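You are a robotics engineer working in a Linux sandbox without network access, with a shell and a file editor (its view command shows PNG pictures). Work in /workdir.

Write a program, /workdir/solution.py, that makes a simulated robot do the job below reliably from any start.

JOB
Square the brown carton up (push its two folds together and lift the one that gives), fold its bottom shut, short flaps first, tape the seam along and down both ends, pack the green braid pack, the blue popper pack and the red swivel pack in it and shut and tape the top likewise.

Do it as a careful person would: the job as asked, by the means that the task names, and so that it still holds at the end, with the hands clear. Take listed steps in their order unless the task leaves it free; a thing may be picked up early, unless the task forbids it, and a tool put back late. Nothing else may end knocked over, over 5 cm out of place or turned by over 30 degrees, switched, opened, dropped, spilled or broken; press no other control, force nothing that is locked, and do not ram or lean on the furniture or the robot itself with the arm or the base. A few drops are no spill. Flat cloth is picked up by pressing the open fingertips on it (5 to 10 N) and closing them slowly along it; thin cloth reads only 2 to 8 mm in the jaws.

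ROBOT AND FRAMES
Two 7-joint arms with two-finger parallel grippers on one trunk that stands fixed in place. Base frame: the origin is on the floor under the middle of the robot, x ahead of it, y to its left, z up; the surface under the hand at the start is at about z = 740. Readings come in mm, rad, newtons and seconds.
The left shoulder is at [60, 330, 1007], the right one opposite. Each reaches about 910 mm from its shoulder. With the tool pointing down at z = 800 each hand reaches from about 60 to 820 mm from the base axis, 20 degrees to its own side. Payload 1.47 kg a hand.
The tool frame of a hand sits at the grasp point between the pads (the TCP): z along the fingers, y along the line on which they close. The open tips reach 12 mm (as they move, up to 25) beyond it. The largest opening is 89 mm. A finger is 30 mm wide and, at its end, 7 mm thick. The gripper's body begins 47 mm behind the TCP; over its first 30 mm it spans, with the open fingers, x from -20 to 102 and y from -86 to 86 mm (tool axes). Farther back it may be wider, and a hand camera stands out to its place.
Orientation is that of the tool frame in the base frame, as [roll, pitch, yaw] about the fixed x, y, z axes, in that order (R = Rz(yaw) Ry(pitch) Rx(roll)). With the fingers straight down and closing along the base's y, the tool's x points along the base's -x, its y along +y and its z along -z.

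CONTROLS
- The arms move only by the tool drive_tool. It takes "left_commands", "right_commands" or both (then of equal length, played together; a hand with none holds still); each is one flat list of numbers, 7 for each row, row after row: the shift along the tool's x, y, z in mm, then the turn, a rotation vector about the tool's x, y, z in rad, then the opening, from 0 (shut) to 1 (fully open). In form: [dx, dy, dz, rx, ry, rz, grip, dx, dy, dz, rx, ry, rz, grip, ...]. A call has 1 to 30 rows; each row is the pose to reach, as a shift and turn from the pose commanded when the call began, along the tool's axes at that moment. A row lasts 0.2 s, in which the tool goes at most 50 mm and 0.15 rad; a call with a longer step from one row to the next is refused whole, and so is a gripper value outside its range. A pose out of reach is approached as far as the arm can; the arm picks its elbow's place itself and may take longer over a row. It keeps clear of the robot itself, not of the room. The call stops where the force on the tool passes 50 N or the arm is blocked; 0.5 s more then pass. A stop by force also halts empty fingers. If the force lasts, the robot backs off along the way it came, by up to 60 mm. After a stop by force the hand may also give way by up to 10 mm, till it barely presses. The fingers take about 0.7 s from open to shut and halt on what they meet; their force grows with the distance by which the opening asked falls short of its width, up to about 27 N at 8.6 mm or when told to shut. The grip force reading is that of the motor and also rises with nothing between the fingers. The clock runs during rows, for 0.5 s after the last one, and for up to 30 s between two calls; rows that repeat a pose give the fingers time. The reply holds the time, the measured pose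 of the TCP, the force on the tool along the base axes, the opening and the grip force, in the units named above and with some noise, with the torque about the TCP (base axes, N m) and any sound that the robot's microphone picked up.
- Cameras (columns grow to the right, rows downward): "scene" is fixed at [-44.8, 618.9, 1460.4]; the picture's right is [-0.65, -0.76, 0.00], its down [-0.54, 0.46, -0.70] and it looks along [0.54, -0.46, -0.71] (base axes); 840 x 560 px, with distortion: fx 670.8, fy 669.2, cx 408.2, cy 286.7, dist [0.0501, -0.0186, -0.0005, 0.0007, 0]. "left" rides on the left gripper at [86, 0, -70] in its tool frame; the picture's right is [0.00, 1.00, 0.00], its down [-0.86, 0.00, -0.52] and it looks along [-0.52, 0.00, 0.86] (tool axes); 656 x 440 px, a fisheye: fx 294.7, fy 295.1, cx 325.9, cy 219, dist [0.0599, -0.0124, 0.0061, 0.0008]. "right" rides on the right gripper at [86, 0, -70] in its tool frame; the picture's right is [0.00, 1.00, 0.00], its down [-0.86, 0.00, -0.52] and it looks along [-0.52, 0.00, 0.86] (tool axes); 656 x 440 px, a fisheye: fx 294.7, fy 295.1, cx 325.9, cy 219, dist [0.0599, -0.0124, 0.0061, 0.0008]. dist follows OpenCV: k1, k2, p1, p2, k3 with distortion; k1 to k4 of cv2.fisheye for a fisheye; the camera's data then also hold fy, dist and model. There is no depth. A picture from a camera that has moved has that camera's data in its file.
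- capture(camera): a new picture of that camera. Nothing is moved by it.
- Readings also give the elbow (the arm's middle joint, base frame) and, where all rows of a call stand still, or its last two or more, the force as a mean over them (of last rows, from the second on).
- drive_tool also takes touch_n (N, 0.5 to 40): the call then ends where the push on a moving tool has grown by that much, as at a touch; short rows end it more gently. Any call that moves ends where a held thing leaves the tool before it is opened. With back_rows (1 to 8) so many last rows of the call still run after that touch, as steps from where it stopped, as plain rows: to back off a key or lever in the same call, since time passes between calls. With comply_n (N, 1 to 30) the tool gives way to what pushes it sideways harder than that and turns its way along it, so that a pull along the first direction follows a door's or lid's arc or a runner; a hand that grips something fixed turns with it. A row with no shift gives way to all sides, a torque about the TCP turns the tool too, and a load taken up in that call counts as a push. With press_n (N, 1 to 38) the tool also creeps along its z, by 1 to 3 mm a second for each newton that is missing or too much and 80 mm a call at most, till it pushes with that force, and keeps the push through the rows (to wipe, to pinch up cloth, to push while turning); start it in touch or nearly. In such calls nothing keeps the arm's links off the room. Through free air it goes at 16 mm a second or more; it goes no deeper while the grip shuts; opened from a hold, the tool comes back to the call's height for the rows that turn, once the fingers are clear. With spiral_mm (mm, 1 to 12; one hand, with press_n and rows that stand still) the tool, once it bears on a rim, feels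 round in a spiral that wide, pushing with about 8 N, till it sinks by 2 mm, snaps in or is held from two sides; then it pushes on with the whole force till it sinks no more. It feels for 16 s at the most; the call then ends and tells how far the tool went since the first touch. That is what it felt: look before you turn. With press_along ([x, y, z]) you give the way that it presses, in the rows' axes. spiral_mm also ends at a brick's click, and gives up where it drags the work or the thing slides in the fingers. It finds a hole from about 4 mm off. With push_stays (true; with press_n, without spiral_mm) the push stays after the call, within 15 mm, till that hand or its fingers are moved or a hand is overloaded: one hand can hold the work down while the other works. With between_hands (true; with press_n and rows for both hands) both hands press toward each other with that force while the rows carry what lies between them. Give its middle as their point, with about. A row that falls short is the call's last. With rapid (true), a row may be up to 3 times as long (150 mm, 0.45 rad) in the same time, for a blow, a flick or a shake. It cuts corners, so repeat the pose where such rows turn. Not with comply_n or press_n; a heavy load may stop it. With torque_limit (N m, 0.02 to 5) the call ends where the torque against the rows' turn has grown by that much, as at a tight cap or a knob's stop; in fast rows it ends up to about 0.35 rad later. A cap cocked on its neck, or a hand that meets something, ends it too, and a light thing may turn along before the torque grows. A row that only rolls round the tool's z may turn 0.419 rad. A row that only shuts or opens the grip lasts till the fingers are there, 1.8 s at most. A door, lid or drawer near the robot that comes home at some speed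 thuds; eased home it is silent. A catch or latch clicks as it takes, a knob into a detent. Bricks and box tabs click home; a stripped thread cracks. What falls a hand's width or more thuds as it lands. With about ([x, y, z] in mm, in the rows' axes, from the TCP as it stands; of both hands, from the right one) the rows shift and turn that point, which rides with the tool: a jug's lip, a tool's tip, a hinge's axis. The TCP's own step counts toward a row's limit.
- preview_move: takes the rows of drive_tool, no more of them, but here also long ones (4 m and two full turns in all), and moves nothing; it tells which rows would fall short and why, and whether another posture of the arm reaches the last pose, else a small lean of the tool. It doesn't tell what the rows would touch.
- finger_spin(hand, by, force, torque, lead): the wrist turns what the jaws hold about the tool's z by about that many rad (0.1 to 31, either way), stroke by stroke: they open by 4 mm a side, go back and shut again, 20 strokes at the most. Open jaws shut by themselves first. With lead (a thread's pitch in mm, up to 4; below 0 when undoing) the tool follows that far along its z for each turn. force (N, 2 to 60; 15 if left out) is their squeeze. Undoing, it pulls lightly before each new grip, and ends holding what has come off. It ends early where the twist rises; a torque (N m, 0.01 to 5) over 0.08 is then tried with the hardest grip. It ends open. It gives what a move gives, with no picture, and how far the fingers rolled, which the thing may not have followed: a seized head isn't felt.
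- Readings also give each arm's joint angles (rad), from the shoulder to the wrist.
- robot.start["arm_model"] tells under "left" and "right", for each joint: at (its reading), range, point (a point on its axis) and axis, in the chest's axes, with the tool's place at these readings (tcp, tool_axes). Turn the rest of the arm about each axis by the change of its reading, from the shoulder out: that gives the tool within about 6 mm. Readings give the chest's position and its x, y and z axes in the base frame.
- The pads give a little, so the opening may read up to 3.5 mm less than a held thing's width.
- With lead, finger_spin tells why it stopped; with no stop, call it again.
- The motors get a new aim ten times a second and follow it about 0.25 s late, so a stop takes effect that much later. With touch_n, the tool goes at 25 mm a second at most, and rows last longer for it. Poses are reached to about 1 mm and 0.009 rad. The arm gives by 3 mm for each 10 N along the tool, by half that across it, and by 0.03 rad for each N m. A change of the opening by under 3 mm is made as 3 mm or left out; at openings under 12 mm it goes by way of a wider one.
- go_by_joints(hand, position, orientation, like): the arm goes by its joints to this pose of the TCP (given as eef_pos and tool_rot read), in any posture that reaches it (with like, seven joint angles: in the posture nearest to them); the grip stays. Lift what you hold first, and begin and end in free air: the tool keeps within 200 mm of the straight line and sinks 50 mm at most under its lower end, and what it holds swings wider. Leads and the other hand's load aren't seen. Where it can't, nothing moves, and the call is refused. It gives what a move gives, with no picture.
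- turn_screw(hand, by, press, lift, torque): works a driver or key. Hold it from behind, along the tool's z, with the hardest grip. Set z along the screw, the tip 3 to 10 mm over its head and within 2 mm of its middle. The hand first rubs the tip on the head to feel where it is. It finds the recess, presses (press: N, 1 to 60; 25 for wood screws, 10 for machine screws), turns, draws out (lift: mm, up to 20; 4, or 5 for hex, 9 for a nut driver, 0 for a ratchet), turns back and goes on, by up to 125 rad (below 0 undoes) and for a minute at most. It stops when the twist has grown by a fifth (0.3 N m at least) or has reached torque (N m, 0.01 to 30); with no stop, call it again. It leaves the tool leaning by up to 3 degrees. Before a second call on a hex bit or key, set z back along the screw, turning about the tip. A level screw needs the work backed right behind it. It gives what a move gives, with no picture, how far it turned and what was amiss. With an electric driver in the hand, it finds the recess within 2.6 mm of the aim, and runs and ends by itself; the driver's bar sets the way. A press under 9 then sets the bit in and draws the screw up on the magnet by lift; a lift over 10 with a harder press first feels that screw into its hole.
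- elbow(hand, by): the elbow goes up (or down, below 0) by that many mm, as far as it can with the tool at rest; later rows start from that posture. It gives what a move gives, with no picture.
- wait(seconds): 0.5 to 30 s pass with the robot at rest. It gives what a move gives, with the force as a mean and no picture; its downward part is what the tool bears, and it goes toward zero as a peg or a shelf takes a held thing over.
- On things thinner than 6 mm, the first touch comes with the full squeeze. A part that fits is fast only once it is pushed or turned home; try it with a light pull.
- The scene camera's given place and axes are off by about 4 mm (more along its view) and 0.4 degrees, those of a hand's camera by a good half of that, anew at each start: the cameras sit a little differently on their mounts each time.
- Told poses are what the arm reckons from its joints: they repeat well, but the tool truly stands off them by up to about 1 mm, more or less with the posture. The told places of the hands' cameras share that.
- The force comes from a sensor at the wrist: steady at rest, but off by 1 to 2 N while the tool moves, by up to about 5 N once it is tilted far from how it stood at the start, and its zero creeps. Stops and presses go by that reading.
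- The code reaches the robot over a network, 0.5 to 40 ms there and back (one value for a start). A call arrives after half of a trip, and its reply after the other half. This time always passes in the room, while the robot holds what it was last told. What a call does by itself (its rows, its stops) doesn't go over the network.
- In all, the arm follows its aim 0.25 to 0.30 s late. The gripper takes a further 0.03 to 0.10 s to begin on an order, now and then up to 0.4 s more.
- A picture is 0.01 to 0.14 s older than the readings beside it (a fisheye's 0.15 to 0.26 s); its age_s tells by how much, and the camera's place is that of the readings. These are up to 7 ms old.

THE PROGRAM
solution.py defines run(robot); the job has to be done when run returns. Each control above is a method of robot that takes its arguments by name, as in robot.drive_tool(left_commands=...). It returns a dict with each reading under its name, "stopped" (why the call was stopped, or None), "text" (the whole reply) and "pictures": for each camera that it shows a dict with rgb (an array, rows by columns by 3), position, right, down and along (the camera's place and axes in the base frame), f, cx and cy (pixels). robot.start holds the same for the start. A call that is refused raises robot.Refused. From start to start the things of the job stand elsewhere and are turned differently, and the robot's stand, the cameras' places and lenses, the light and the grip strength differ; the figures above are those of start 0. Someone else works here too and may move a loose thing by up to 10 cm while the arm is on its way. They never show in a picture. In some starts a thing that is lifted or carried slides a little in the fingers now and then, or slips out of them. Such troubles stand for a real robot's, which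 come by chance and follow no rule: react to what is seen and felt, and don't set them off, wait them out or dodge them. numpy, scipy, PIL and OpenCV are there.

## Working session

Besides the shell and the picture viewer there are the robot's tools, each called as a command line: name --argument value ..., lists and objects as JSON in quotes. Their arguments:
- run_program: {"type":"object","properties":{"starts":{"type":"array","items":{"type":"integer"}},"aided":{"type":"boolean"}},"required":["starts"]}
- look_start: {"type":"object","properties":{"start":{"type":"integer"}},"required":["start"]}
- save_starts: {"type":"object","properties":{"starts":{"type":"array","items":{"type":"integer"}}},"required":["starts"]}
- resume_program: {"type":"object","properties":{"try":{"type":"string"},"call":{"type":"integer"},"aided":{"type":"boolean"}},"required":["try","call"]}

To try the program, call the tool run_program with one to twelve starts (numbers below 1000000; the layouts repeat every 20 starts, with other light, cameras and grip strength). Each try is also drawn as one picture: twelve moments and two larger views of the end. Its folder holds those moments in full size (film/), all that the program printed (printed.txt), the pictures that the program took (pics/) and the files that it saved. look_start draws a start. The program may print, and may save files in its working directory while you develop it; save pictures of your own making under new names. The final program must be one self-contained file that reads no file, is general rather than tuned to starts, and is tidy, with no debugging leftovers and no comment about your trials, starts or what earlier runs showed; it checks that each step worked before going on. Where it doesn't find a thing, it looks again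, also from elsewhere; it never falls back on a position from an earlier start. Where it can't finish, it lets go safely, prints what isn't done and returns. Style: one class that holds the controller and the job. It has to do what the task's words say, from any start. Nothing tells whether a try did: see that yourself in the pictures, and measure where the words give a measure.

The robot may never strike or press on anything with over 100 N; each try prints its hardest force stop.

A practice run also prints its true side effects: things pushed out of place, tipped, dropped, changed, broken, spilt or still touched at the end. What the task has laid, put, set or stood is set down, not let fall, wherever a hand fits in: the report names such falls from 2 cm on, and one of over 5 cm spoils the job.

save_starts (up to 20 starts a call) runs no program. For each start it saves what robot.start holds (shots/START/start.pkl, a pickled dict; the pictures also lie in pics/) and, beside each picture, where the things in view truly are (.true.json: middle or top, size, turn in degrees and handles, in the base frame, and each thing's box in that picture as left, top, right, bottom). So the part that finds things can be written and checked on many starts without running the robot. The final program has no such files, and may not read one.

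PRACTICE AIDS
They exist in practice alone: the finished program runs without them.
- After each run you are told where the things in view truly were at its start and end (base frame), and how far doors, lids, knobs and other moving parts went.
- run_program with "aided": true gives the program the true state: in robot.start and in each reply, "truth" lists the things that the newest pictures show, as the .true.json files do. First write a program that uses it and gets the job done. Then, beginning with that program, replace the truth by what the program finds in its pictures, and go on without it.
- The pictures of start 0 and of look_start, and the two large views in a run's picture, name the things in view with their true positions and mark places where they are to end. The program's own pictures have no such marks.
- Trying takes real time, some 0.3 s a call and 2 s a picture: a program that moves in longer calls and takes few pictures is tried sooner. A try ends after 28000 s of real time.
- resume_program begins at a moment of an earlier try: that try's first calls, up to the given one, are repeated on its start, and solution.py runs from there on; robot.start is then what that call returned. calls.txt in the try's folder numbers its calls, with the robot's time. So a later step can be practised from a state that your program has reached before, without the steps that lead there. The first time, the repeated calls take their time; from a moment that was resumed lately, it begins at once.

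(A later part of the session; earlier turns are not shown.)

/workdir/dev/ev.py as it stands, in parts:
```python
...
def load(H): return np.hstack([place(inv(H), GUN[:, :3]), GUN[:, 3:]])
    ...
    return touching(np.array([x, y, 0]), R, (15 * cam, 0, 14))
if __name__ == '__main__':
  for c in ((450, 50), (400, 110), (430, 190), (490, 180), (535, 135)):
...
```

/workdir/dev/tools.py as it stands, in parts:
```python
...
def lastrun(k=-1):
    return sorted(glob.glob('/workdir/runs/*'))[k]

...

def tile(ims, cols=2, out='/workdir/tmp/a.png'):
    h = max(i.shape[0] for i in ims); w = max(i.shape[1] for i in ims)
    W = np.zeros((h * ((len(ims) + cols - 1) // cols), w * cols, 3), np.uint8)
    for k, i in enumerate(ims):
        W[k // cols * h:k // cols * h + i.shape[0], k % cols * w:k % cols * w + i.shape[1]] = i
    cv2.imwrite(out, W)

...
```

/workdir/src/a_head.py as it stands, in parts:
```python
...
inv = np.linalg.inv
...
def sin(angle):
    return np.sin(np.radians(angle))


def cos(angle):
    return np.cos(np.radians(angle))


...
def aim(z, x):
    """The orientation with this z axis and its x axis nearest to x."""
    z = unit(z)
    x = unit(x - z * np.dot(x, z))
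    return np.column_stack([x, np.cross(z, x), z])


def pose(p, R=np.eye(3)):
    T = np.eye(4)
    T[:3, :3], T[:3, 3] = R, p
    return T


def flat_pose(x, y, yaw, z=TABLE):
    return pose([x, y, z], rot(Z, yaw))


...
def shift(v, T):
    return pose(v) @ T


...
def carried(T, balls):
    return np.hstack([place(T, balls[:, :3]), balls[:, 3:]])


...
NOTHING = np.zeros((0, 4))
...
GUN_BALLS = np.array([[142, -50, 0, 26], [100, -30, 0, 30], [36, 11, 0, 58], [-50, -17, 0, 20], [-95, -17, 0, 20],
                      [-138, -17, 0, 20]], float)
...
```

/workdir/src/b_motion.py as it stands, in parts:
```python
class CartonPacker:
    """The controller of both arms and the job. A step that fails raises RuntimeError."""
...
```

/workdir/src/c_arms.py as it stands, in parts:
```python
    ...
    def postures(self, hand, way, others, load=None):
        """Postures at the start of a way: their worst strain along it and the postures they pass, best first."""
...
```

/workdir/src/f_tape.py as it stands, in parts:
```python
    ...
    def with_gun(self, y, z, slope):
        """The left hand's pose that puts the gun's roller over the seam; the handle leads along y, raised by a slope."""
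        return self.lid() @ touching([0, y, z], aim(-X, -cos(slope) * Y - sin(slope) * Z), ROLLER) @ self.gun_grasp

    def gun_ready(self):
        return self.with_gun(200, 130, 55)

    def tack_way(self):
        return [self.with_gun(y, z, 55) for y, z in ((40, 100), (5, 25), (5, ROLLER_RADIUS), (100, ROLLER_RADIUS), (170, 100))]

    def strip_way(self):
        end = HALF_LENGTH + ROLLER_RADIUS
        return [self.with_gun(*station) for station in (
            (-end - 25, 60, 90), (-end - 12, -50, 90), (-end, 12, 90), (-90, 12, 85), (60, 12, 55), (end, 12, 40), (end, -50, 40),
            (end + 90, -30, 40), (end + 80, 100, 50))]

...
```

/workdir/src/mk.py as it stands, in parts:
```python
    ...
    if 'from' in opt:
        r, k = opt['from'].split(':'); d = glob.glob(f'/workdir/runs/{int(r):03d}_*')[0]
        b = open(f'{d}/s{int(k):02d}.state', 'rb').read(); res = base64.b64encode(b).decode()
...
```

```bash
cd /workdir/dev; ./lg | cut -c1-190
```

```text
== 0 finding the things call 0
1 1s dr _run_code:88/survey:357 R[416, -203, 1120] f[0.1, -0.2, -0.3] o89 <w2 0,0,0,0 [460, 193, 742] 8/0> 
2 6s dr travel:834/travel:239 R[446, -149, 1195] f[-1.6, 1.8, -1.0] o89  
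3 7s dr _run_code:88/survey:357 L[424, 183, 1120] f[0.1, -0.2, 0.2] o89  
4 12s go travel:237/swing:244 L[446, 299, 1194] f[-0.3, -0.5, 0.2] o89  
   flat [472. 109. 740.] 8.0 gun [460. 447.] 7.0 gap 121.0
== 1 squaring the carton call 6
7 13s dr raise_walls:415/set_grip:203 L[446, 300, 1194] f[-0.2, -0.3, 0.2] o0 R[446, -149, 1195] f[-1.3, 1.8, -0.7] o0  
8 15s dr travel:834/travel:239 R[504, -110, 938] f[-0.4, 0.3, 0.5] o0  
9 17s dr travel:834/travel:239 L[440, 333, 936] f[-0.2, -0.2, 0.3] o0  
12 18s dr square:389/raise_walls:417 L[440, 332, 804] f[-0.2, -0.3, 0.8] o0 R[504, -111, 805] f[0.1, 0.2, -0.1] o0  
13 21s dr square:389/raise_walls:419 L[439, 332, 767] f[0.0, 0.0, 0.4] o0 R[504, -111, 768] f[0.0, 0.2, 0.1] o0  
14 22s dr square:389/raise_walls:421 L[439, 332, 766] f[-0.1, -0.3, 0.5] o0 R[503, -111, 767] f[0.3, 0.0, 0.1] o0  
15 23s dr square:389/raise_walls:423 L[441, 320, 766] f[-2.1, 11.2, 2.8] o0 R[504, -104, 768] f[0.4, -8.8, 3.5] o0 <w2 0,0,0,0 [460, 196, 742] 8/0> 
16 24s dr square:389/raise_walls:423 L[441, 318, 766] f[-3.0, 16.0, 4.1] o0 R[504, -105, 776] f[1.9, -15.1, 0.1] o0 <w2 0,0,0,0 [460, 195, 744] 8/1> 
17 25s dr square:389/raise_walls:423 L[441, 318, 767] f[-3.1, 20.2, 4.4] o0 R[504, -103, 788] f[2.4, -18.6, 1.3] o0 <w9 0,0,0,0 [460, 194, 742] 8/0> 
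18 26s dr square:389/raise_walls:423 L[442, 316, 766] f[-3.9, 18.6, 4.7] o0 R[504, -102, 804] f[2.6, -15.9, 2.2] o0 <w14 0,0,0,0 [461, 192, 742] 8/0> 
19 28s dr square:389/raise_walls:423 L[442, 311, 767] f[-2.4, 15.9, 4.0] o0 R[504, -99, 831] f[1.9, -12.9, 3.2] o0 <w24 0,0,0,0 [462, 186, 742] 8/0> 
20 29s dr square:389/raise_walls:423 L[444, 303, 767] f[-2.7, 12.7, 4.3] o0 R[504, -94, 857] f[1.7, -10.7, 4.6] o0 <w34 0,0,0,0 [463, 176, 742] 8/0> 
21 31s dr square:389/raise_walls:423 L[446, 284, 766] f[-1.7, 9.9, -1.3] o0 R[503, -88, 891] f[0.7, -8.3, 6.6] o0 <w50 0,0,0,0 [466, 151, 742] 8/0> 
22 32s dr square:389/raise_walls:423 L[450, 259, 764] f[-1.5, 8.1, -0.9] o0 R[502, -80, 915] f[1.3, -5.8, 7.7] o0 <w67 0,0,0,0 [471, 121, 744] 8/1> 
23 34s dr square:389/raise_walls:423 L[453, 236, 763] f[-1.2, 5.0, -0.6] o0 R[500, -61, 928] f[1.1, -3.1, 10.2] o0 <w83 0,0,0,0 [475, 94, 745] 8/2> 
24 35s dr square:389/raise_walls:423 L[454, 224, 763] f[-0.9, 3.8, -1.0] o0 R[496, -40, 930] f[0.8, -1.1, 9.6] o0 <w95 0,0,0,0 [476, 81, 745] 8/2> 
25 36s dr raise_walls:427/push:220 R[496, -40, 930] f[0.8, -1.3, 7.4] o0 <w95 0,0,0,0 [476, 80, 745] 8/2> 
26 39s dr square:389/raise_walls:429 L[451, 249, 1000] f[0.3, -0.2, 0.3] o0 <w94 0,0,0,0 [476, 80, 742] 8/0> 
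27 41s dr travel:834/travel:239 L[472, 113, 1002] f[0.2, -0.2, 0.3] o0  
28 43s dr square:391/set_creases:439 L[472, 112, 954] f[0.1, -0.3, 0.2] o0  
29 44s dr set_creases:440/push:213 L[472, 112, 941] f[0.2, 0.0, 1.3] o0 <w93 0,0,0,0 [475, 84, 742] 8/0> stopped in row 7 (left hand): touch
30 45s dr set_creases:440/push:220 L[472, 112, 941] f[-1.7, 0.7, 5.8] o0 <w92 0,0,0,0 [475, 85, 742] 8/0> 
31 47s dr square:391/set_creases:444 R[497, -48, 945] f[0.0, 0.2, -0.2] o0  
32 48s dr square:391/set_creases:445 R[504, -107, 1024] f[0.1, 0.2, 0.1] o0  
33 55s dr square:391/set_creases:446 L[455, 226, 894] f[0.3, 0.0, 1.4] o0 <w134 0,0,0,0 [475, 85, 742] 8/0> 
34 61s wa square:391/set_creases:447 L[455, 226, 894] f[-0.1, 0.0, 1.6] o0 R[504, -107, 1024] f[0.1, 0.1, 0.1] o0  
35 67s dr square:391/set_creases:448 L[472, 105, 947] f[0.2, -0.3, 0.1] o0 <w89 0,0,0,0 [475, 85, 742] 8/0> 
36 69s dr square:391/set_creases:449 L[472, 106, 1031] f[0.2, -0.2, 0.1] o0  
37 73s go travel:237/swing:244 L[334, 244, 1078] f[0.0, -0.4, 0.4] o0  
38 76s dr travel:834/travel:239 R[385, -112, 1079] f[-0.1, 3.5, -2.2] o0  
   box [475.  85.] 8.0 
== 2 standing it bottom up call 40
41 78s dr carry:499/set_grip:203 L[335, 244, 1078] f[-0.1, -0.6, 0.3] o49 R[385, -112, 1079] f[0.0, 3.5, -2.1] o49  
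42 83s go travel:237/swing:244 L[439, 300, 982] f[0.0, -0.3, 0.3] o49  
43 86s go travel:237/swing:244 R[500, -132, 982] f[-0.4, 3.3, -1.5] o49  
   box [475.  85.] 8.0 
46 87s dr _run_code:88/carry:501 L[446, 252, 834] f[-0.2, -0.3, 0.5] o49 R[492, -84, 834] f[-0.8, 3.3, -1.4] o49  
47 89s dr _run_code:88/carry:503 L[448, 231, 833] f[-0.9, 5.3, 0.1] o49 R[490, -64, 834] f[0.1, -2.2, -1.4] o49 <w90 0,0,0,0 [476, 85, 742] 8/0> 
48 90s dr _run_code:88/carry:507 L[449, 230, 833] f[-1.2, 8.0, 0.2] o49 R[491, -64, 834] f[0.6, -5.2, -0.4] o49 <w89 0,0,0,0 [476, 85, 742] 8/0> 
49 92s dr _run_code:88/carry:510 L[449, 231, 919] f[-1.7, 8.5, -0.4] o49 R[490, -64, 920] f[0.7, -5.7, -2.3] o49 <w89 0,0,0,0 [476, 85, 827] 8/0> 
50 95s dr _run_code:88/carry:511 L[449, 259, 922] f[0.1, 9.6, 0.5] o50 R[451, -38, 920] f[2.3, -10.2, -1.2] o50 <w89 0,0,0,0 [359, 111, 914] 0/90> 
51 96s dr _run_code:88/carry:512 L[450, 258, 889] f[0.1, 10.1, 0.2] o50 R[450, -39, 887] f[2.4, -10.2, -1.7] o50 <w89 0,0,0,0 [359, 111, 881] 0/90> 
52 98s dr _run_code:88/carry:513 L[450, 259, 882] f[-0.1, 11.4, 2.6] o50 R[451, -38, 882] f[3.0, -10.1, 4.1] o50 <w89 0,0,0,0 [359, 111, 876] 0/90> 
53 99s dr _run_code:88/carry:514 L[448, 263, 881] f[0.0, -0.3, 0.8] o49 R[448, -43, 881] f[2.2, 0.1, -0.9] o49 <w89 0,0,0,0 [358, 110, 876] 0/90> 
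54 100s dr _run_code:88/carry:515 L[449, 282, 882] f[0.0, -0.5, 0.9] o49 R[448, -63, 882] f[2.2, 0.0, -0.8] o49  
55 102s dr _run_code:88/carry:517 L[448, 327, 1081] f[0.3, -0.3, 0.7] o49 R[448, -107, 1081] f[2.4, 0.1, -0.7] o49  
56 106s go travel:237/swing:244 L[325, 290, 1175] f[-0.1, -0.5, 0.8] o49  
57 110s go travel:237/swing:244 R[325, -71, 1176] f[-0.4, 3.8, -2.0] o49  
   box [444. 110.] 0.0 
== 3 folding the bottom call 59
60 112s dr fold_short_flaps:548/set_grip:203 L[325, 290, 1175] f[0.1, -0.6, 0.7] o0 R[325, -71, 1176] f[-0.4, 3.7, -2.1] o0  
61 116s dr travel:834/travel:239 L[444, 276, 1087] f[-0.1, 0.0, 0.7] o0  
62 120s go travel:237/swing:244 R[445, -56, 1087] f[0.4, 0.5, -0.1] o0  
   box [444. 110.] 0.0 
65 123s dr fold:523/fold_short_flaps:550 L[444, 265, 1018] f[-0.1, -0.1, 0.6] o0 R[444, -45, 1016] f[0.2, 0.4, -0.1] o0  
66 128s dr fold:523/fold_short_flaps:551 L[445, 180, 926] f[-0.4, -1.1, 4.5] o0 R[444, 41, 926] f[1.1, 2.7, 3.2] o0 <w89 122,122,0,0 [358, 111, 876] 0/90> 
67 134s wa fold:523/fold_short_flaps:552 L[445, 181, 926] f[0.1, -1.0, 4.1] o0 R[444, 41, 926] f[1.1, 2.4, 2.7] o0  
68 137s dr fold:523/fold_short_flaps:553 L[445, 196, 993] f[0.1, -0.1, 0.5] o0 R[444, 25, 992] f[0.3, 0.1, -0.5] o0 <w89 72,72,0,0 [358, 111, 876] 0/90> 
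69 138s dr fold:523/fold_short_flaps:554 L[444, 252, 1098] f[0.2, 0.1, 0.3] o0 R[444, -30, 1096] f[0.3, 0.7, -0.7] o0  
70 143s dr travel:834/travel:239 L[327, 290, 1176] f[0.2, -0.2, 0.8] o0  
71 148s dr travel:834/travel:239 R[327, -71, 1176] f[-0.8, 3.7, -2.4] o0  
   box [444. 111.] 0.0 
74 149s dr fold_long_flaps:578/set_grip:203 L[327, 290, 1176] f[0.0, -0.1, 0.8] o0 R[327, -71, 1176] f[-0.6, 3.5, -2.1] o89  
75 152s go travel:237/swing:244 R[413, 111, 1072] f[-1.2, 1.3, -0.3] o89  
76 156s go travel:237/swing:244 L[572, 255, 1097] f[0.0, 0.1, 0.8] o0  
   box [444. 111.] 0.0 
79 158s dr fold:529/fold_long_flaps:580 R[412, 111, 971] f[-1.0, 1.2, -0.4] o89  
80 160s dr fold:529/fold_long_flaps:581 R[412, 112, 938] f[-1.1, 0.9, 3.9] o89 <w89 93,93,0,2 [358, 111, 876] 0/90> 
81 161s dr fold:529/fold_long_flaps:582 L[560, 210, 1027] f[0.0, 0.0, 0.9] o0  
82 167s dr fold:529/fold_long_flaps:583 L[479, 210, 952] f[-0.9, -0.2, 6.2] o0 <w88 93,93,88,2 [352, 111, 876] 1/90> 
83 171s wa fold:529/fold_long_flaps:584 L[479, 210, 952] f[-0.8, -0.3, 5.9] o0 R[412, 111, 938] f[-0.6, 2.1, 3.1] o89 <w88 93,93,89,2 [352, 111, 876] 1/90> 
84 174s dr fold:529/fold_long_flaps:585 R[411, 111, 1071] f[-0.9, 1.3, -0.4] o89 <w88 90,90,89,2 [353, 110, 876] 1/90> 
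85 178s dr fold:529/fold_long_flaps:586 L[513, 255, 1083] f[0.1, -0.1, 0.6] o0 <w88 89,86,51,2 [351, 110, 876] 2/90> 
86 179s dr fold_long_flaps:588/set_grip:203 R[412, 110, 1072] f[-1.0, 1.2, -0.3] o0  
87 180s dr travel:834/travel:239 L[517, 186, 1086] f[0.7, 0.5, 1.2] o0  
88 182s dr travel:834/travel:239 R[316, 47, 1096] f[0.8, 1.6, -0.6] o0  
   box [437. 113.] 2.0 
   MOVED box [-7.  2.] 2
91 184s dr fold:529/fold_long_flaps:594 L[509, 140, 1016] f[0.1, 0.0, 0.9] o0  
92 187s dr fold:529/fold_long_flaps:595 L[470, 139, 951] f[-0.2, -1.1, 5.6] o0 <w88 90,90,90,2 [351, 110, 876] 2/90> 
93 188s dr fold:529/fold_long_flaps:596 R[324, 95, 1027] f[0.3, 1.3, -0.7] o0  
94 194s dr fold:529/fold_long_flaps:597 R[407, 98, 954] f[2.0, 3.0, 4.0] o0 <w88 90,90,90,87 [359, 111, 876] 2/90> 
95 202s wa fold:529/fold_long_flaps:598 L[470, 140, 951] f[-2.2, 1.8, 6.2] o0 R[407, 98, 953] f[1.9, 3.0, 3.3] o0  
96 205s dr fold:529/fold_long_flaps:599 L[504, 140, 1012] f[0.1, 0.4, 0.8] o0 R[370, 97, 1012] f[0.4, 1.3, -0.8] o0 <w88 89,89,53,51 [356, 110, 876] 2/90> 
97 206s dr fold:529/fold_long_flaps:600 L[507, 190, 1086] f[0.4, 0.5, 0.8] o0 R[368, 36, 1086] f[0.5, 1.5, -0.7] o0  
98 210s go travel:237/swing:244 L[314, 289, 1146] f[0.1, 0.2, 0.9] o0  
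99 212s dr travel:834/travel:239 R[327, -71, 1144] f[-0.4, 3.6, -2.3] o0  
   box [442. 113.] 2.0 
== 4 turning it for the tape call 101
102 214s dr carry:499/set_grip:203 L[314, 289, 1145] f[0.0, 0.0, 0.7] o49 R[327, -71, 1146] f[-0.6, 3.4, -2.0] o49  
103 218s go travel:237/swing:244 L[435, 330, 1052] f[0.4, 0.4, 0.8] o49  
104 223s dr travel:834/travel:239 R[450, -105, 1051] f[0.3, 1.5, -0.7] o49  
   box [442. 113.] 2.0 
107 225s dr _run_code:88/carry:501 L[436, 283, 885] f[0.7, 0.8, 0.8] o49 R[448, -57, 884] f[0.6, 1.2, -0.9] o49  
108 226s dr _run_code:88/carry:503 L[436, 262, 884] f[0.2, 5.1, 0.8] o49 R[449, -36, 885] f[0.3, -4.1, 0.1] o49 <w90 88,87,53,51 [357, 110, 876] 2/90> 
109 227s dr _run_code:88/carry:507 L[437, 261, 884] f[0.2, 10.1, 0.8] o49 R[449, -36, 885] f[0.4, -7.8, 0.5] o49 <w90 88,87,52,51 [357, 110, 877] 2/90> 
110 228s dr _run_code:88/carry:510 L[438, 261, 893] f[-0.4, 9.8, 0.1] o49 R[450, -36, 892] f[0.8, -8.3, -1.6] o49 <w90 88,87,52,51 [358, 110, 884] 2/90> 
111 232s dr _run_code:88/carry:511 L[515, 240, 893] f[4.6, 9.2, 0.6] o49 R[368, -18, 889] f[-5.2, -6.5, -1.6] o50 <w90 87,87,52,50 [367, 154, 883] -30/90> 
112 232s dr _run_code:88/carry:512 L[516, 240, 892] f[5.1, 9.0, 0.5] o49 R[369, -18, 888] f[-5.1, -6.2, -1.7] o50 <w90 87,87,51,50 [368, 154, 882] -30/90> 
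113 233s dr _run_code:88/carry:513 L[516, 241, 885] f[5.2, 10.3, 1.7] o49 R[369, -17, 884] f[-5.5, -5.7, 4.8] o50 <w90 87,87,51,50 [368, 155, 877] -30/90> 
114 235s dr _run_code:88/carry:514 L[518, 244, 883] f[0.3, 0.5, 1.0] o49 R[366, -22, 884] f[-0.4, 2.3, -0.9] o49 <w90 87,87,51,50 [367, 153, 876] -30/90> 
115 236s dr _run_code:88/carry:515 L[527, 259, 885] f[0.2, 0.2, 0.8] o49 R[355, -40, 884] f[-0.4, 2.3, -0.8] o49  
116 238s dr _run_code:88/carry:517 L[550, 298, 1051] f[0.6, 0.2, 0.9] o49 R[333, -78, 1051] f[-0.6, 2.2, -0.8] o49  
117 243s dr travel:834/travel:239 L[430, 325, 1144] f[0.5, -0.2, 0.9] o49  
118 248s dr travel:834/travel:239 R[249, 12, 1145] f[-1.8, 4.1, -2.0] o49  
   box [442. 110.] -30.0 
== 5 taping the bottom call 120
121 248s dr take_gun:626/set_grip:203 L[430, 325, 1144] f[0.1, 0.2, 1.1] o54  
122 252s go travel:237/swing:244 L[411, 424, 902] f[-0.1, 0.6, 0.5] o54  
   COST 1.1 left [34, -59, -65, 166, -84, 37, 44]
124 254s dr tape:655/take_gun:628 L[411, 423, 806] f[0.1, 0.4, 0.4] o54  
125 256s dr tape:655/take_gun:629 L[411, 424, 772] f[0.1, 0.4, 0.5] o54  
126 257s dr take_gun:631/set_grip:203 L[411, 424, 772] f[0.6, 1.2, 0.4] o22  
127 258s dr tape:655/take_gun:636 L[411, 423, 801] f[0.1, 0.5, -3.8] o22  
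128 262s dr tape:655/take_gun:637 L[410, 424, 1031] f[-0.1, 0.5, -3.4] o22  
   gun err [ 0.9  0.5 -7.4] [array([-90.8, -17. ,  10.6])]
130 268s dr travel:834/travel:239 L[582, 358, 1236] f[-0.2, 0.4, -3.4] o22  
131 269s dr tack:686/set_grip:203 R[250, 12, 1144] f[-1.6, 4.1, -1.9] o64  
132 274s dr travel:834/travel:239 R[406, 47, 1084] f[-0.4, 1.9, -0.8] o64  
   box [442. 110.] -30.0 
134 275s dr tack:687/hold_down:667 R[406, 47, 1018] f[-0.2, 2.0, -0.5] o64  
135 278s dr tack:687/hold_down:669 R[406, 48, 961] f[-0.1, 2.5, 5.7] o64 <w90 89,89,82,82 [367, 153, 876] -30/90> 
136 279s dr hold_down:670/push:220 R[406, 48, 958] f[-1.4, 0.7, 7.5] o65 <w90 90,90,85,85 [367, 153, 876] -30/90> 
137 280s dr hold_down:670/push:220 R[406, 48, 955] f[-0.3, 1.7, 8.1] o65 <w90 90,90,88,87 [367, 153, 876] -30/90> 
138 282s dr hold_down:670/push:220 R[407, 48, 952] f[-0.8, 1.1, 9.4] o65 <w90 90,90,90,90 [367, 153, 876] -30/90> 
139 283s dr hold_down:670/push:220 R[406, 48, 952] f[-2.0, -0.4, 13.2] o65 <w90 90,90,90,90 [367, 154, 876] -30/90> 
140 285s dr travel:834/travel:239 L[501, 219, 1206] f[0.1, 0.4, -3.4] o22  
141 286s dr tape:657/tack:691 L[484, 189, 1130] f[-0.1, 0.4, -3.1] o22  
142 288s dr tack:692/push:213 L[484, 189, 1120] f[0.0, 0.4, -0.8] o22 <w90 90,90,90,88 [367, 154, 876] -30/90> stopped in row 7 (left hand): touch
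143 289s dr tack:692/push:220 L[484, 190, 1118] f[0.1, 1.2, 3.2] o22  
144 294s dr tape:657/tack:694 L[530, 271, 1118] f[-0.8, -0.1, 3.4] o22 <w90 90,90,90,89 [367, 154, 876] -30/90> 
145 296s dr tape:657/tack:695 L[531, 271, 1132] f[0.0, 0.4, -3.4] o22 <w90 90,90,87,87 [367, 154, 876] -30/90> 
146 298s dr tape:657/tack:696 L[581, 356, 1237] f[0.0, -0.2, -3.4] o22  
147 300s dr tack:697/let_up:674 R[406, 48, 973] f[-0.7, 1.9, 1.6] o64 <w90 89,89,70,72 [365, 155, 876] -30/90> 
148 301s dr tack:697/let_up:675 R[406, 48, 1082] f[-0.5, 2.1, -0.9] o63 <w90 88,88,53,53 [366, 154, 876] -30/90> 
149 306s dr travel:834/travel:239 R[250, 12, 1090] f[-1.6, 4.0, -1.9] o63  
   box [441. 111.] -30.0 
151 307s dr lay_strip:703/set_grip:203 R[250, 12, 1090] f[-1.6, 4.0, -2.0] o63  
   REFUSED go_by_joints it found no way there; nothing moved
   REFUSED go_by_joints it found no way there; nothing moved
   REFUSED go_by_joints it found no way there; nothing moved
   REFUSED go_by_joints it found no way there; nothing moved
152 308s go travel:237/swing:244 L[580, 358, 1237] f[-0.3, 0.4, -2.9] o22  
   COST 20.2 left [52, -23, -61, 105, 39, 60, 143]
153 311s go travel:237/swing:244 R[464, 28, 1083] f[1.7, -0.6, 0.0] o63  
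   box [441. 111.] -30.0 
155 313s dr lay_strip:705/hold_down:667 R[464, 28, 1018] f[1.7, -0.4, 0.1] o63  
156 315s dr lay_strip:705/hold_down:669 R[464, 29, 960] f[0.3, -0.7, 6.6] o63 <w90 89,89,77,53 [368, 153, 876] -30/90> 
157 316s dr hold_down:670/push:220 R[464, 29, 956] f[1.3, -0.9, 8.1] o63 <w90 90,90,87,53 [369, 153, 876] -30/90> 
158 318s dr hold_down:670/push:220 R[465, 29, 953] f[-0.1, -2.8, 15.4] o64 <w90 90,90,90,53 [370, 152, 876] -30/90> 
159 318s dr hold_down:670/push:220 R[465, 29, 953] f[-0.6, -3.2, 17.5] o65  
   gun err [ 1.1  0.1 -7.4] [array([-90., -17.,  10.])]
161 322s dr tape:659/lay_strip:708 L[342, -57, 1182] f[-0.5, 0.3, -3.8] o22  
162 324s dr tape:659/lay_strip:709 L[349, -45, 1073] f[-0.2, 0.2, -3.7] o22  
163 326s dr lay_strip:711/push:213 L[356, -34, 1073] f[-0.8, -0.6, -3.8] o22 <w90 90,90,86,53 [370, 152, 876] -30/90> stopped in row 8 (left hand): touch
164 327s dr lay_strip:711/push:220 L[356, -32, 1073] f[-1.6, -2.1, -3.4] o22 <w90 90,90,86,53 [370, 153, 876] -30/90> 
165 328s dr lay_strip:711/push:220 L[357, -30, 1073] f[-1.7, -2.3, -3.8] o22  
166 329s dr lay_strip:711/push:220 L[358, -29, 1073] f[-2.2, -2.7, -4.0] o22 <w89 90,89,85,53 [371, 154, 876] -30/90> 
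167 330s dr lay_strip:711/push:220 L[359, -28, 1073] f[-2.4, -2.8, -3.6] o22 <w88 90,89,85,53 [373, 159, 876] -30/90> 
168 331s dr lay_strip:711/push:220 L[359, -27, 1073] f[-2.6, -3.2, -4.1] o22  
169 332s dr lay_strip:711/push:220 L[360, -25, 1073] f[-2.7, -3.8, -3.8] o22 <w88 90,89,85,53 [374, 159, 876] -30/90> 
170 333s dr lay_strip:711/push:220 L[360, -25, 1073] f[-2.9, -3.8, -3.8] o22  
171 334s dr lay_strip:711/push:220 L[360, -25, 1074] f[-3.1, -4.0, -3.8] o22  
172 337s dr tape:659/lay_strip:719 L[362, -18, 1129] f[-3.2, -4.8, -3.6] o22 <w88 90,89,85,53 [375, 161, 876] -30/90> 
173 340s dr tape:659/lay_strip:721 L[386, 23, 1133] f[-5.4, -8.1, -1.6] o24 <w88 90,89,84,53 [390, 182, 876] -34/90> 
174 346s dr tape:659/lay_strip:721 L[447, 129, 1133] f[-4.4, -8.0, 1.9] o24 <w90 90,90,90,53 [391, 185, 876] -35/90> 
175 351s dr tape:659/lay_strip:721 L[514, 245, 1118] f[-0.4, -1.0, 3.2] o22 <w90 90,90,90,46 [391, 185, 876] -35/90> 
176 355s dr tape:659/lay_strip:721 L[554, 316, 1093] f[-0.5, 0.2, 2.6] o22 <w90 90,90,90,41 [391, 185, 876] -35/90> 
177 358s dr tape:659/lay_strip:722 L[571, 344, 1085] f[-0.3, -0.1, 7.9] o22 <w90 90,90,90,40 [391, 185, 876] -35/90> 
178 359s dr tape:659/lay_strip:723 L[572, 346, 1076] f[1.0, 1.5, 11.8] o24  
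179 361s dr tape:659/lay_strip:724 L[574, 348, 1040] f[5.2, 2.4, 14.0] o34 <w90 90,90,90,41 [389, 187, 876] -35/90> 
180 363s dr tape:659/lay_strip:725 L[581, 360, 1035] f[-2.0, -1.5, 6.9] o35 <w90 90,91,90,33 [390, 186, 876] -35/90> 
181 367s dr tape:659/lay_strip:726 L[578, 359, 1238] f[-0.2, 0.1, -3.9] o22 <w91 89,89,81,42 [389, 187, 876] -35/90> 
182 369s dr lay_strip:727/let_up:674 R[465, 29, 973] f[1.7, -0.5, 0.0] o63 <w91 87,88,53,42 [386, 189, 876] -35/90> 
183 370s dr lay_strip:727/let_up:675 R[464, 30, 1083] f[1.7, -0.4, -0.3] o63  
184 374s dr travel:834/travel:239 R[250, 13, 1143] f[-1.4, 3.9, -2.0] o63  
   box [457. 139.] -35.0 
   MOVED box [16. 29.] -5
186 380s go travel:237/swing:244 L[411, 424, 1032] f[0.4, 0.2, -3.9] o22  
   COST 3.5 left [-58, -58, 32, 155, 53, 54, -49]
   gun err [ 1.8  0.1 -2.1] [array([-91.9, -16.5,   2.8])]
188 382s dr tape:661/return_gun:645 L[411, 422, 786] f[-0.2, 0.1, -4.0] o22  
189 384s dr return_gun:646/push:213 L[410, 422, 778] f[-0.5, 0.2, -3.4] o22  stopped in row 6 (left hand): touch
190 385s dr return_gun:646/push:220 L[411, 422, 776] f[-0.9, 0.2, -1.3] o22  
191 386s dr return_gun:646/push:220 L[411, 422, 775] f[0.4, 0.3, -0.9] o22  
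192 387s dr return_gun:649/set_grip:203 L[411, 422, 775] f[0.0, 0.2, 0.1] o54  
193 388s dr tape:661/return_gun:650 L[388, 419, 807] f[-0.2, 0.4, 0.0] o54  
194 390s dr tape:661/return_gun:651 L[389, 419, 957] f[-0.1, -0.1, 0.0] o54  
196 393s go travel:237/swing:244 L[465, 354, 1153] f[0.1, -0.1, 0.7] o54  
197 394s dr travel:834/travel:239 R[258, 59, 1154] f[-2.0, 4.4, -1.9] o63  
   box [457. 139.] -35.0 
== 6 laying it on its side call 199
200 395s dr carry:499/set_grip:203 L[465, 354, 1153] f[-0.1, 0.1, 0.5] o49 R[257, 59, 1154] f[-1.6, 3.7, -1.9] o49  
201 399s dr travel:834/travel:239 L[528, 333, 1103] f[0.3, 0.1, 0.9] o49  left hand out of reach, approached as far as the arm can: row 12 (row 12: the arm is stretched; short by 7.0 mm and 
FAILED laying it on its side a move was stopped: out of reach
FAILED laying it on its side a move was stopped: out of reach
```

```bash
cd /workdir; grep -H " gun " runs/0{0,1,2}*/log.txt | grep -v 022_ | cut -c1-200 | head -30; cat dev/e5.py; ls runs/022_start17/*.pkl | sed 's/.*\///' | tr '\n' ' '
```

```text
runs/012_start17/log.txt:   gun [460.0, 447.0, 769.0] err in gun [-0.4 -0.3 -0.5] handle [-94.1 -16.9  -0.5] tq [0.14, -0.02, -0.03]
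runs/012_start17/log.txt:   gun [459.0, 447.0, 788.0] err in gun [-0.4  0.5 -0.6] handle [-93.3 -17.1   0.1] tq [-0.11, 0.28, 0.01]
runs/012_start17/log.txt:   gun [460.0, 447.0, 968.0] err in gun [ 0.   0.1 -0.4] handle [-93.8 -16.4  -0.2] tq [-0.11, 0.25, 0.01]
runs/012_start17/log.txt:   gun [465.0, 161.0, 1000.0] err in gun [-0.2  0.1 -0.7] handle [-93.4 -17.2  -0. ] tq [0.25, 0.0, 0.08]
runs/012_start17/log.txt:   gun [465.0, 161.0, 915.0] err in gun [-0.6  0.3 -0.9] handle [-93.9 -16.5  -0. ] tq [0.05, 0.05, 0.06]
runs/012_start17/log.txt:   gun [462.0, 180.0, 915.0] err in gun [-0.5  0.6 -0.5] handle [-93.4 -17.2  -0.2] tq [-0.43, -0.04, 0.1]
runs/012_start17/log.txt:   gun [458.0, 210.0, 914.0] err in gun [-0.3  0.3 -1.5] handle [-93.5 -16.8  -0. ] tq [-0.28, -0.11, 0.12]
runs/012_start17/log.txt:   gun [451.0, 260.0, 913.0] err in gun [-0.1  0.3 -0.9] handle [-94.1 -17.    0.6] tq [-0.02, -0.01, 0.09]

def run(robot):
    b = Base(robot)
    t = b.truth
    if 'red tape gun' not in t: b.move(left=pose([400,430,1050], DOWN)); b.snap('left')
    g = t['red tape gun']
    G = pose(g['centre'], rot(Z, g['yaw'])); H = grip_in_gun()
    c = np.array(t['brown carton']['centre']); Rc = rot(Z, t['brown carton']['yaw'] + 90); c[2] = 740
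    W = lambda *p: c + Rc @ p
    tr = Rc @ Y
    U = lambda y, z, psi: gun_at(W(0, y, z + 12), tr, psi) @ H
    b.jump('right', tip(W(0, -250, 150), Rc @ rot(X, 20) @ FAR))
    b.move(right=tip(W(0, -250, 25), Rc @ rot(X, 20) @ FAR), rg=0.5)
    b.move(right=tip(W(0, -250, 0), Rc @ rot(X, 20) @ FAR), touch_n=12, v=3); b.say()
    b.jump('left', shift([0, 0, 150], G @ H), G @ H, shift([0, 0, 200], G @ H), U(-60, 100, 60), U(-60, 10, 60), U(150, 10, 60))
    b.move(left=shift([0, 0, 40], G @ H), lg=.55); b.snap('left')
    b.move(left=G @ H, v=10); b.say('at')
    b.move(lg=0, hold=3); b.say('shut'); gun_err(b, H); b.snap('left')
    b.move(left=shift([0, 0, 20], G @ H), v=5, hold=3); b.say('lift'); gun_err(b, H)
    b.move(left=shift([0, 0, 200], G @ H), v=20, hold=3); b.say('lift'); gun_err(b, H); b.snap('left')
    b.move(left=U(-60, 100, 60), w=.08, hold=3); b.say('upright'); gun_err(b, H); b.snap('left'); b.joints()
    b.move(left=U(-60, 25, 60), hold=2); b.say()
    b.move(left=U(-60, 0, 60), touch_n=4, v=3); b.say('touch'); gun_err(b, H)
    b.snap('right')
    G1 = b.cmd['left']
    for d in (20, 50, 100):
        b.move(left=shift(tr * d - Z * 3, G1), v=6, hold=0); b.say(d); gun_err(b, H)
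    b.snap('right'); b.snap('scene')
    b.move(left=shift(tr * 100 + Z * 40, G1), v=6, hold=2); b.say('up'); b.snap('right')
    b.move(left=shift(tr * 140 + Z * 100, G1), v=6, hold=2); b.say('up'); b.snap('right'); b.snap('scene')
    log(list(t))
p001_left_find_things.pkl p002_right_find_things.pkl p003_left_find_flat.pkl p004_right_find_flat.pkl p005_left_find_box.pkl p006_right_find_box.pkl p007_left_find_box.pkl p008_right_find_box.pkl p009_left_find_box.pkl p010_right_find_box.pkl p011_left_find_box.pkl p012_right_find_box.pkl p013_left_find_box.pkl p014_right_find_box.pkl p015_left_find_box.pkl p016_right_find_box.pkl p017_left_find_box.pkl p018_right_find_box.pkl p019_left_find_box.pkl p020_right_find_box.pkl p021_left_find_box.pkl p022_right_find_box.pkl p023_left_find_box.pkl p024_right_find_box.pkl p025_left_find_gun.pkl p026_left_check_gun.pkl p027_right_find_box.pkl p028_right_find_box.pkl p029_right_find_box.pkl p030_left_check_gun.pkl p031_right_find_box.pkl p032_left_check_gun.pkl p033_left_find_gun.pkl p034_left_find_box.pkl p035_right_find_box.pkl 
```

```bash
cd /workdir/dev; cat > vw.py <<'E'
import sys, glob, pickle, cv2, numpy as np
def rundir(r): return glob.glob(f'/workdir/runs/{int(r):03d}_*')[0] if r != '-' else sorted(glob.glob('/workdir/runs/*'))[-1]
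def loadp(f):
    d = pickle.load(open(f, 'rb')); d['pic']['rgb'] = cv2.imdecode(d['pic']['rgb'], 1); d['name'] = f.split('/')[-2][:3] + ' ' + f.split('/')[-1][1:-4]; d['file'] = f
    return d
def get(r, k): return loadp(glob.glob(rundir(r) + f'/p{int(k):03d}_*.pkl')[0])
def tile(ims, cols=2, out='/workdir/tmp/a.png', width=1400):
    w = min(max(i.shape[1] for i in ims), width // cols)
    ims = [cv2.resize(i, (w, i.shape[0] * w // i.shape[1]), interpolation=cv2.INTER_AREA) for i in ims]
    h = max(i.shape[0] for i in ims)
    W = np.zeros((h * ((len(ims) + cols - 1) // cols), w * cols, 3), np.uint8)
    for k, i in enumerate(ims): W[k // cols * h:k // cols * h + i.shape[0], k % cols * w:k % cols * w + w] = i
    cv2.imwrite(out, W)
def label(im, s):
    cv2.putText(im, s, (4, 22), 0, .8, (0, 255, 255), 2); return im
if __name__ == '__main__':
    cols = int(sys.argv[1]); ims = []; r = '-'
    for a in sys.argv[2:]:
        if ':' in a: r, a = a.split(':')
        d = get(r, a); ims.append(label(d['pic']['rgb'][..., ::-1].copy(), d['name']))
    tile(ims, cols)
E
python3 vw.py 2 22:25 26 30 32
```

```text
(no output)
```

View /workdir/tmp/a.png

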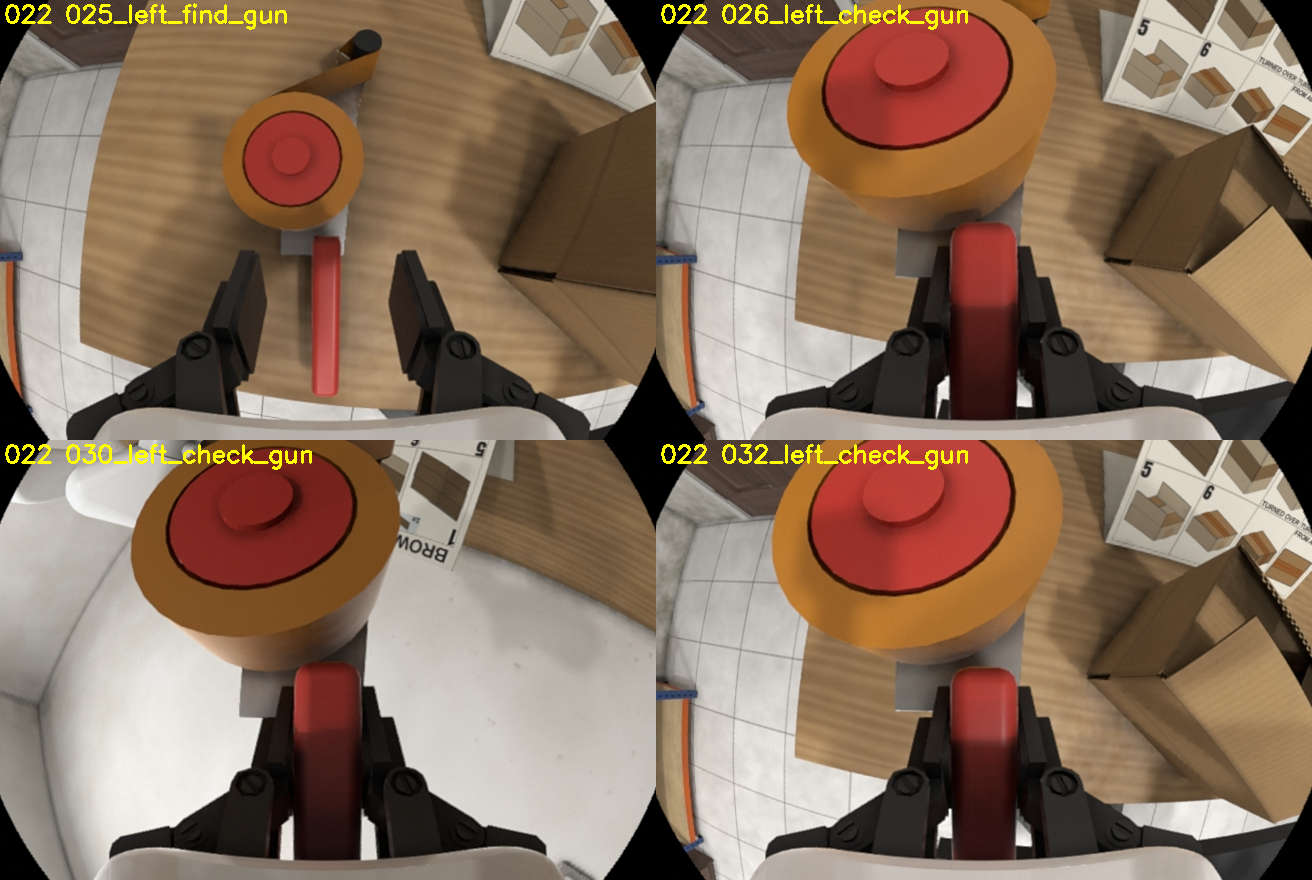

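```bash
cd /workdir/dev; cat > off.py <<'E'
import sys, glob, pickle, numpy as np
exec(''.join(open(p).read() for p in sorted(glob.glob('/workdir/src/[a-g]_*.py'))))
class FakeRobot:
    start = pickle.load(open('/workdir/shots/17/start.pkl', 'rb'))
    class Refused(Exception): pass
def new(): return CartonPacker(FakeRobot())
E
cat > ev3.py <<'E'
from off import *
p = new()
def parts(hand, Q, load):
    low, high = np.array(p.arm_model[hand]['range']).T
    m = np.minimum(Q - low, high - Q); k = np.unravel_index(m.argmin(), m.shape)
    return 'j%d@%d m%.0f j4 %.0f..%.0f' % (k[1] + 1, k[0], np.degrees(m.min()), *np.degrees([Q[:, 3].min(), Q[:, 3].max()]))
for spot, gun in (((444, 110), (460, 447, 7)), ((400, 130), (411, 470, -5)), ((545, 150), (615, 550, 10)), ((434, 218), (480, 610, 0))):
  for yaw in (-15, -30, -45):
    out = []
    for roll in (180, 0):
        p.box = flat_pose(*spot, yaw); p.roll = roll
        H = p.gun_grasp = pose([-52, -17, 3], aim([sin(42), 0, -cos(42)], X)); load = carried(inv(H), GUN_BALLS)
        G = flat_pose(*gun, 769) @ H
        s = p.strip_way()
        c1, Q1 = p.postures('left', s, NOTHING, load)
        chain = [shift(130 * Z, G), G, shift(260 * Z, G), p.gun_ready(), *p.tack_way(), p.gun_ready(), p.with_gun(0, 130, 85), *s, p.gun_ready(), shift(260 * Z, G), G]
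        c2, Q2 = p.postures('left', chain, NOTHING, load)
        out.append('strip %.1f %s chain %.1f %s' % (c1[0], np.degrees(Q1[0, 0]).round().astype(int).tolist(), c2[0], parts('left', Q2[0], load)))
    print(spot, yaw, ' | '.join(out), flush=True)
E
time python3 ev3.py
```

```text
(444, 110) -15 strip 0.3 [-69, -56, 62, 75, -124, -73, 2] chain 3.5 j4@102 m4 j4 113..177 | strip 0.1 [-58, -58, 67, 94, -126, -58, 1] chain 3.5 j4@102 m4 j4 124..177
(444, 110) -30 strip 0.9 [-41, -84, 45, 123, 76, 78, 157] chain 3.2 j2@56 m6 j4 91..170 | strip 0.3 [134, 59, -124, 114, -112, -60, -28] chain 4.1 j4@102 m2 j4 104..179
(444, 110) -45 strip 0.3 [3, -55, 37, 135, 46, 48, 157] chain 2.2 j4@0 m12 j4 64..169 | strip 0.2 [11, -53, 42, 148, 51, 33, 156] chain 3.5 j1@73 m5 j4 74..170
(400, 130) -15 strip 0.4 [61, 6, 16, 85, 134, -69, 71] chain 3.0 j5@9 m1 j4 84..161 | strip 0.4 [-56, -73, 53, 105, -112, -71, -9] chain 2.6 j5@9 m6 j4 102..159
(400, 130) -30 strip 1.3 [-31, -85, 42, 128, 69, 77, 160] chain 2.9 j5@9 m1 j4 50..158 | strip 0.5 [42, -12, 33, 116, 142, -45, 67] chain 2.6 j5@98 m3 j4 74..158
(400, 130) -45 strip 0.9 [5, -66, 34, 139, 47, 55, 159] chain 5.1 j2@56 m1 j4 79..176 | strip 1.1 [8, -71, 43, 152, 58, 47, 155] chain 6.2 j2@56 m1 j4 89..180
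(545, 150) -15 strip 1.3 [-73, -88, 46, 108, 88, 85, 163] chain 2.1 j7@74 m9 j4 94..142 | strip 0.2 [-72, -41, 85, 88, -139, -47, 0] chain 2.8 j3@98 m1 j4 58..131
(545, 150) -30 strip 0.0 [-32, -51, 54, 122, 57, 48, 155] chain 0.5 j7@53 m30 j4 51..136 | strip 0.1 [-20, -39, 58, 134, 51, 26, 158] chain 0.4 j7@27 m30 j4 68..140
(545, 150) -45 strip 26.3 [-4, -42, 33, 131, 48, 44, 143] chain 122.3 j2@3 m0 j4 -3..150 | strip 18.1 [42, -32, 0, 147, 7, 17, 171] chain 21.8 j2@96 m0 j4 12..151
(434, 218) -15 strip 1.3 [-50, -89, 40, 127, 72, 82, 160] chain 1.5 j6@47 m9 j4 53..149 | strip 0.3 [-56, -68, 49, 120, -110, -67, -28] chain 0.8 j6@47 m13 j4 75..147
(434, 218) -30 strip 0.9 [-10, -67, 35, 139, 48, 56, 159] chain 6.6 j7@74 m0 j4 80..154 | strip 1.0 [-4, -69, 42, 152, 55, 45, 158] chain 23.9 j2@0 m0 j4 89..163
(434, 218) -45 strip 1.2 [8, -67, 20, 145, 41, 57, 150] chain 1.2 j4@56 m17 j4 42..164 | strip 3.2 [13, -72, 25, 160, 47, 47, 147] chain 3.2 j4@56 m6 j4 55..175
real	0m15.029s
user	0m14.893s
sys	0m0.116s
```

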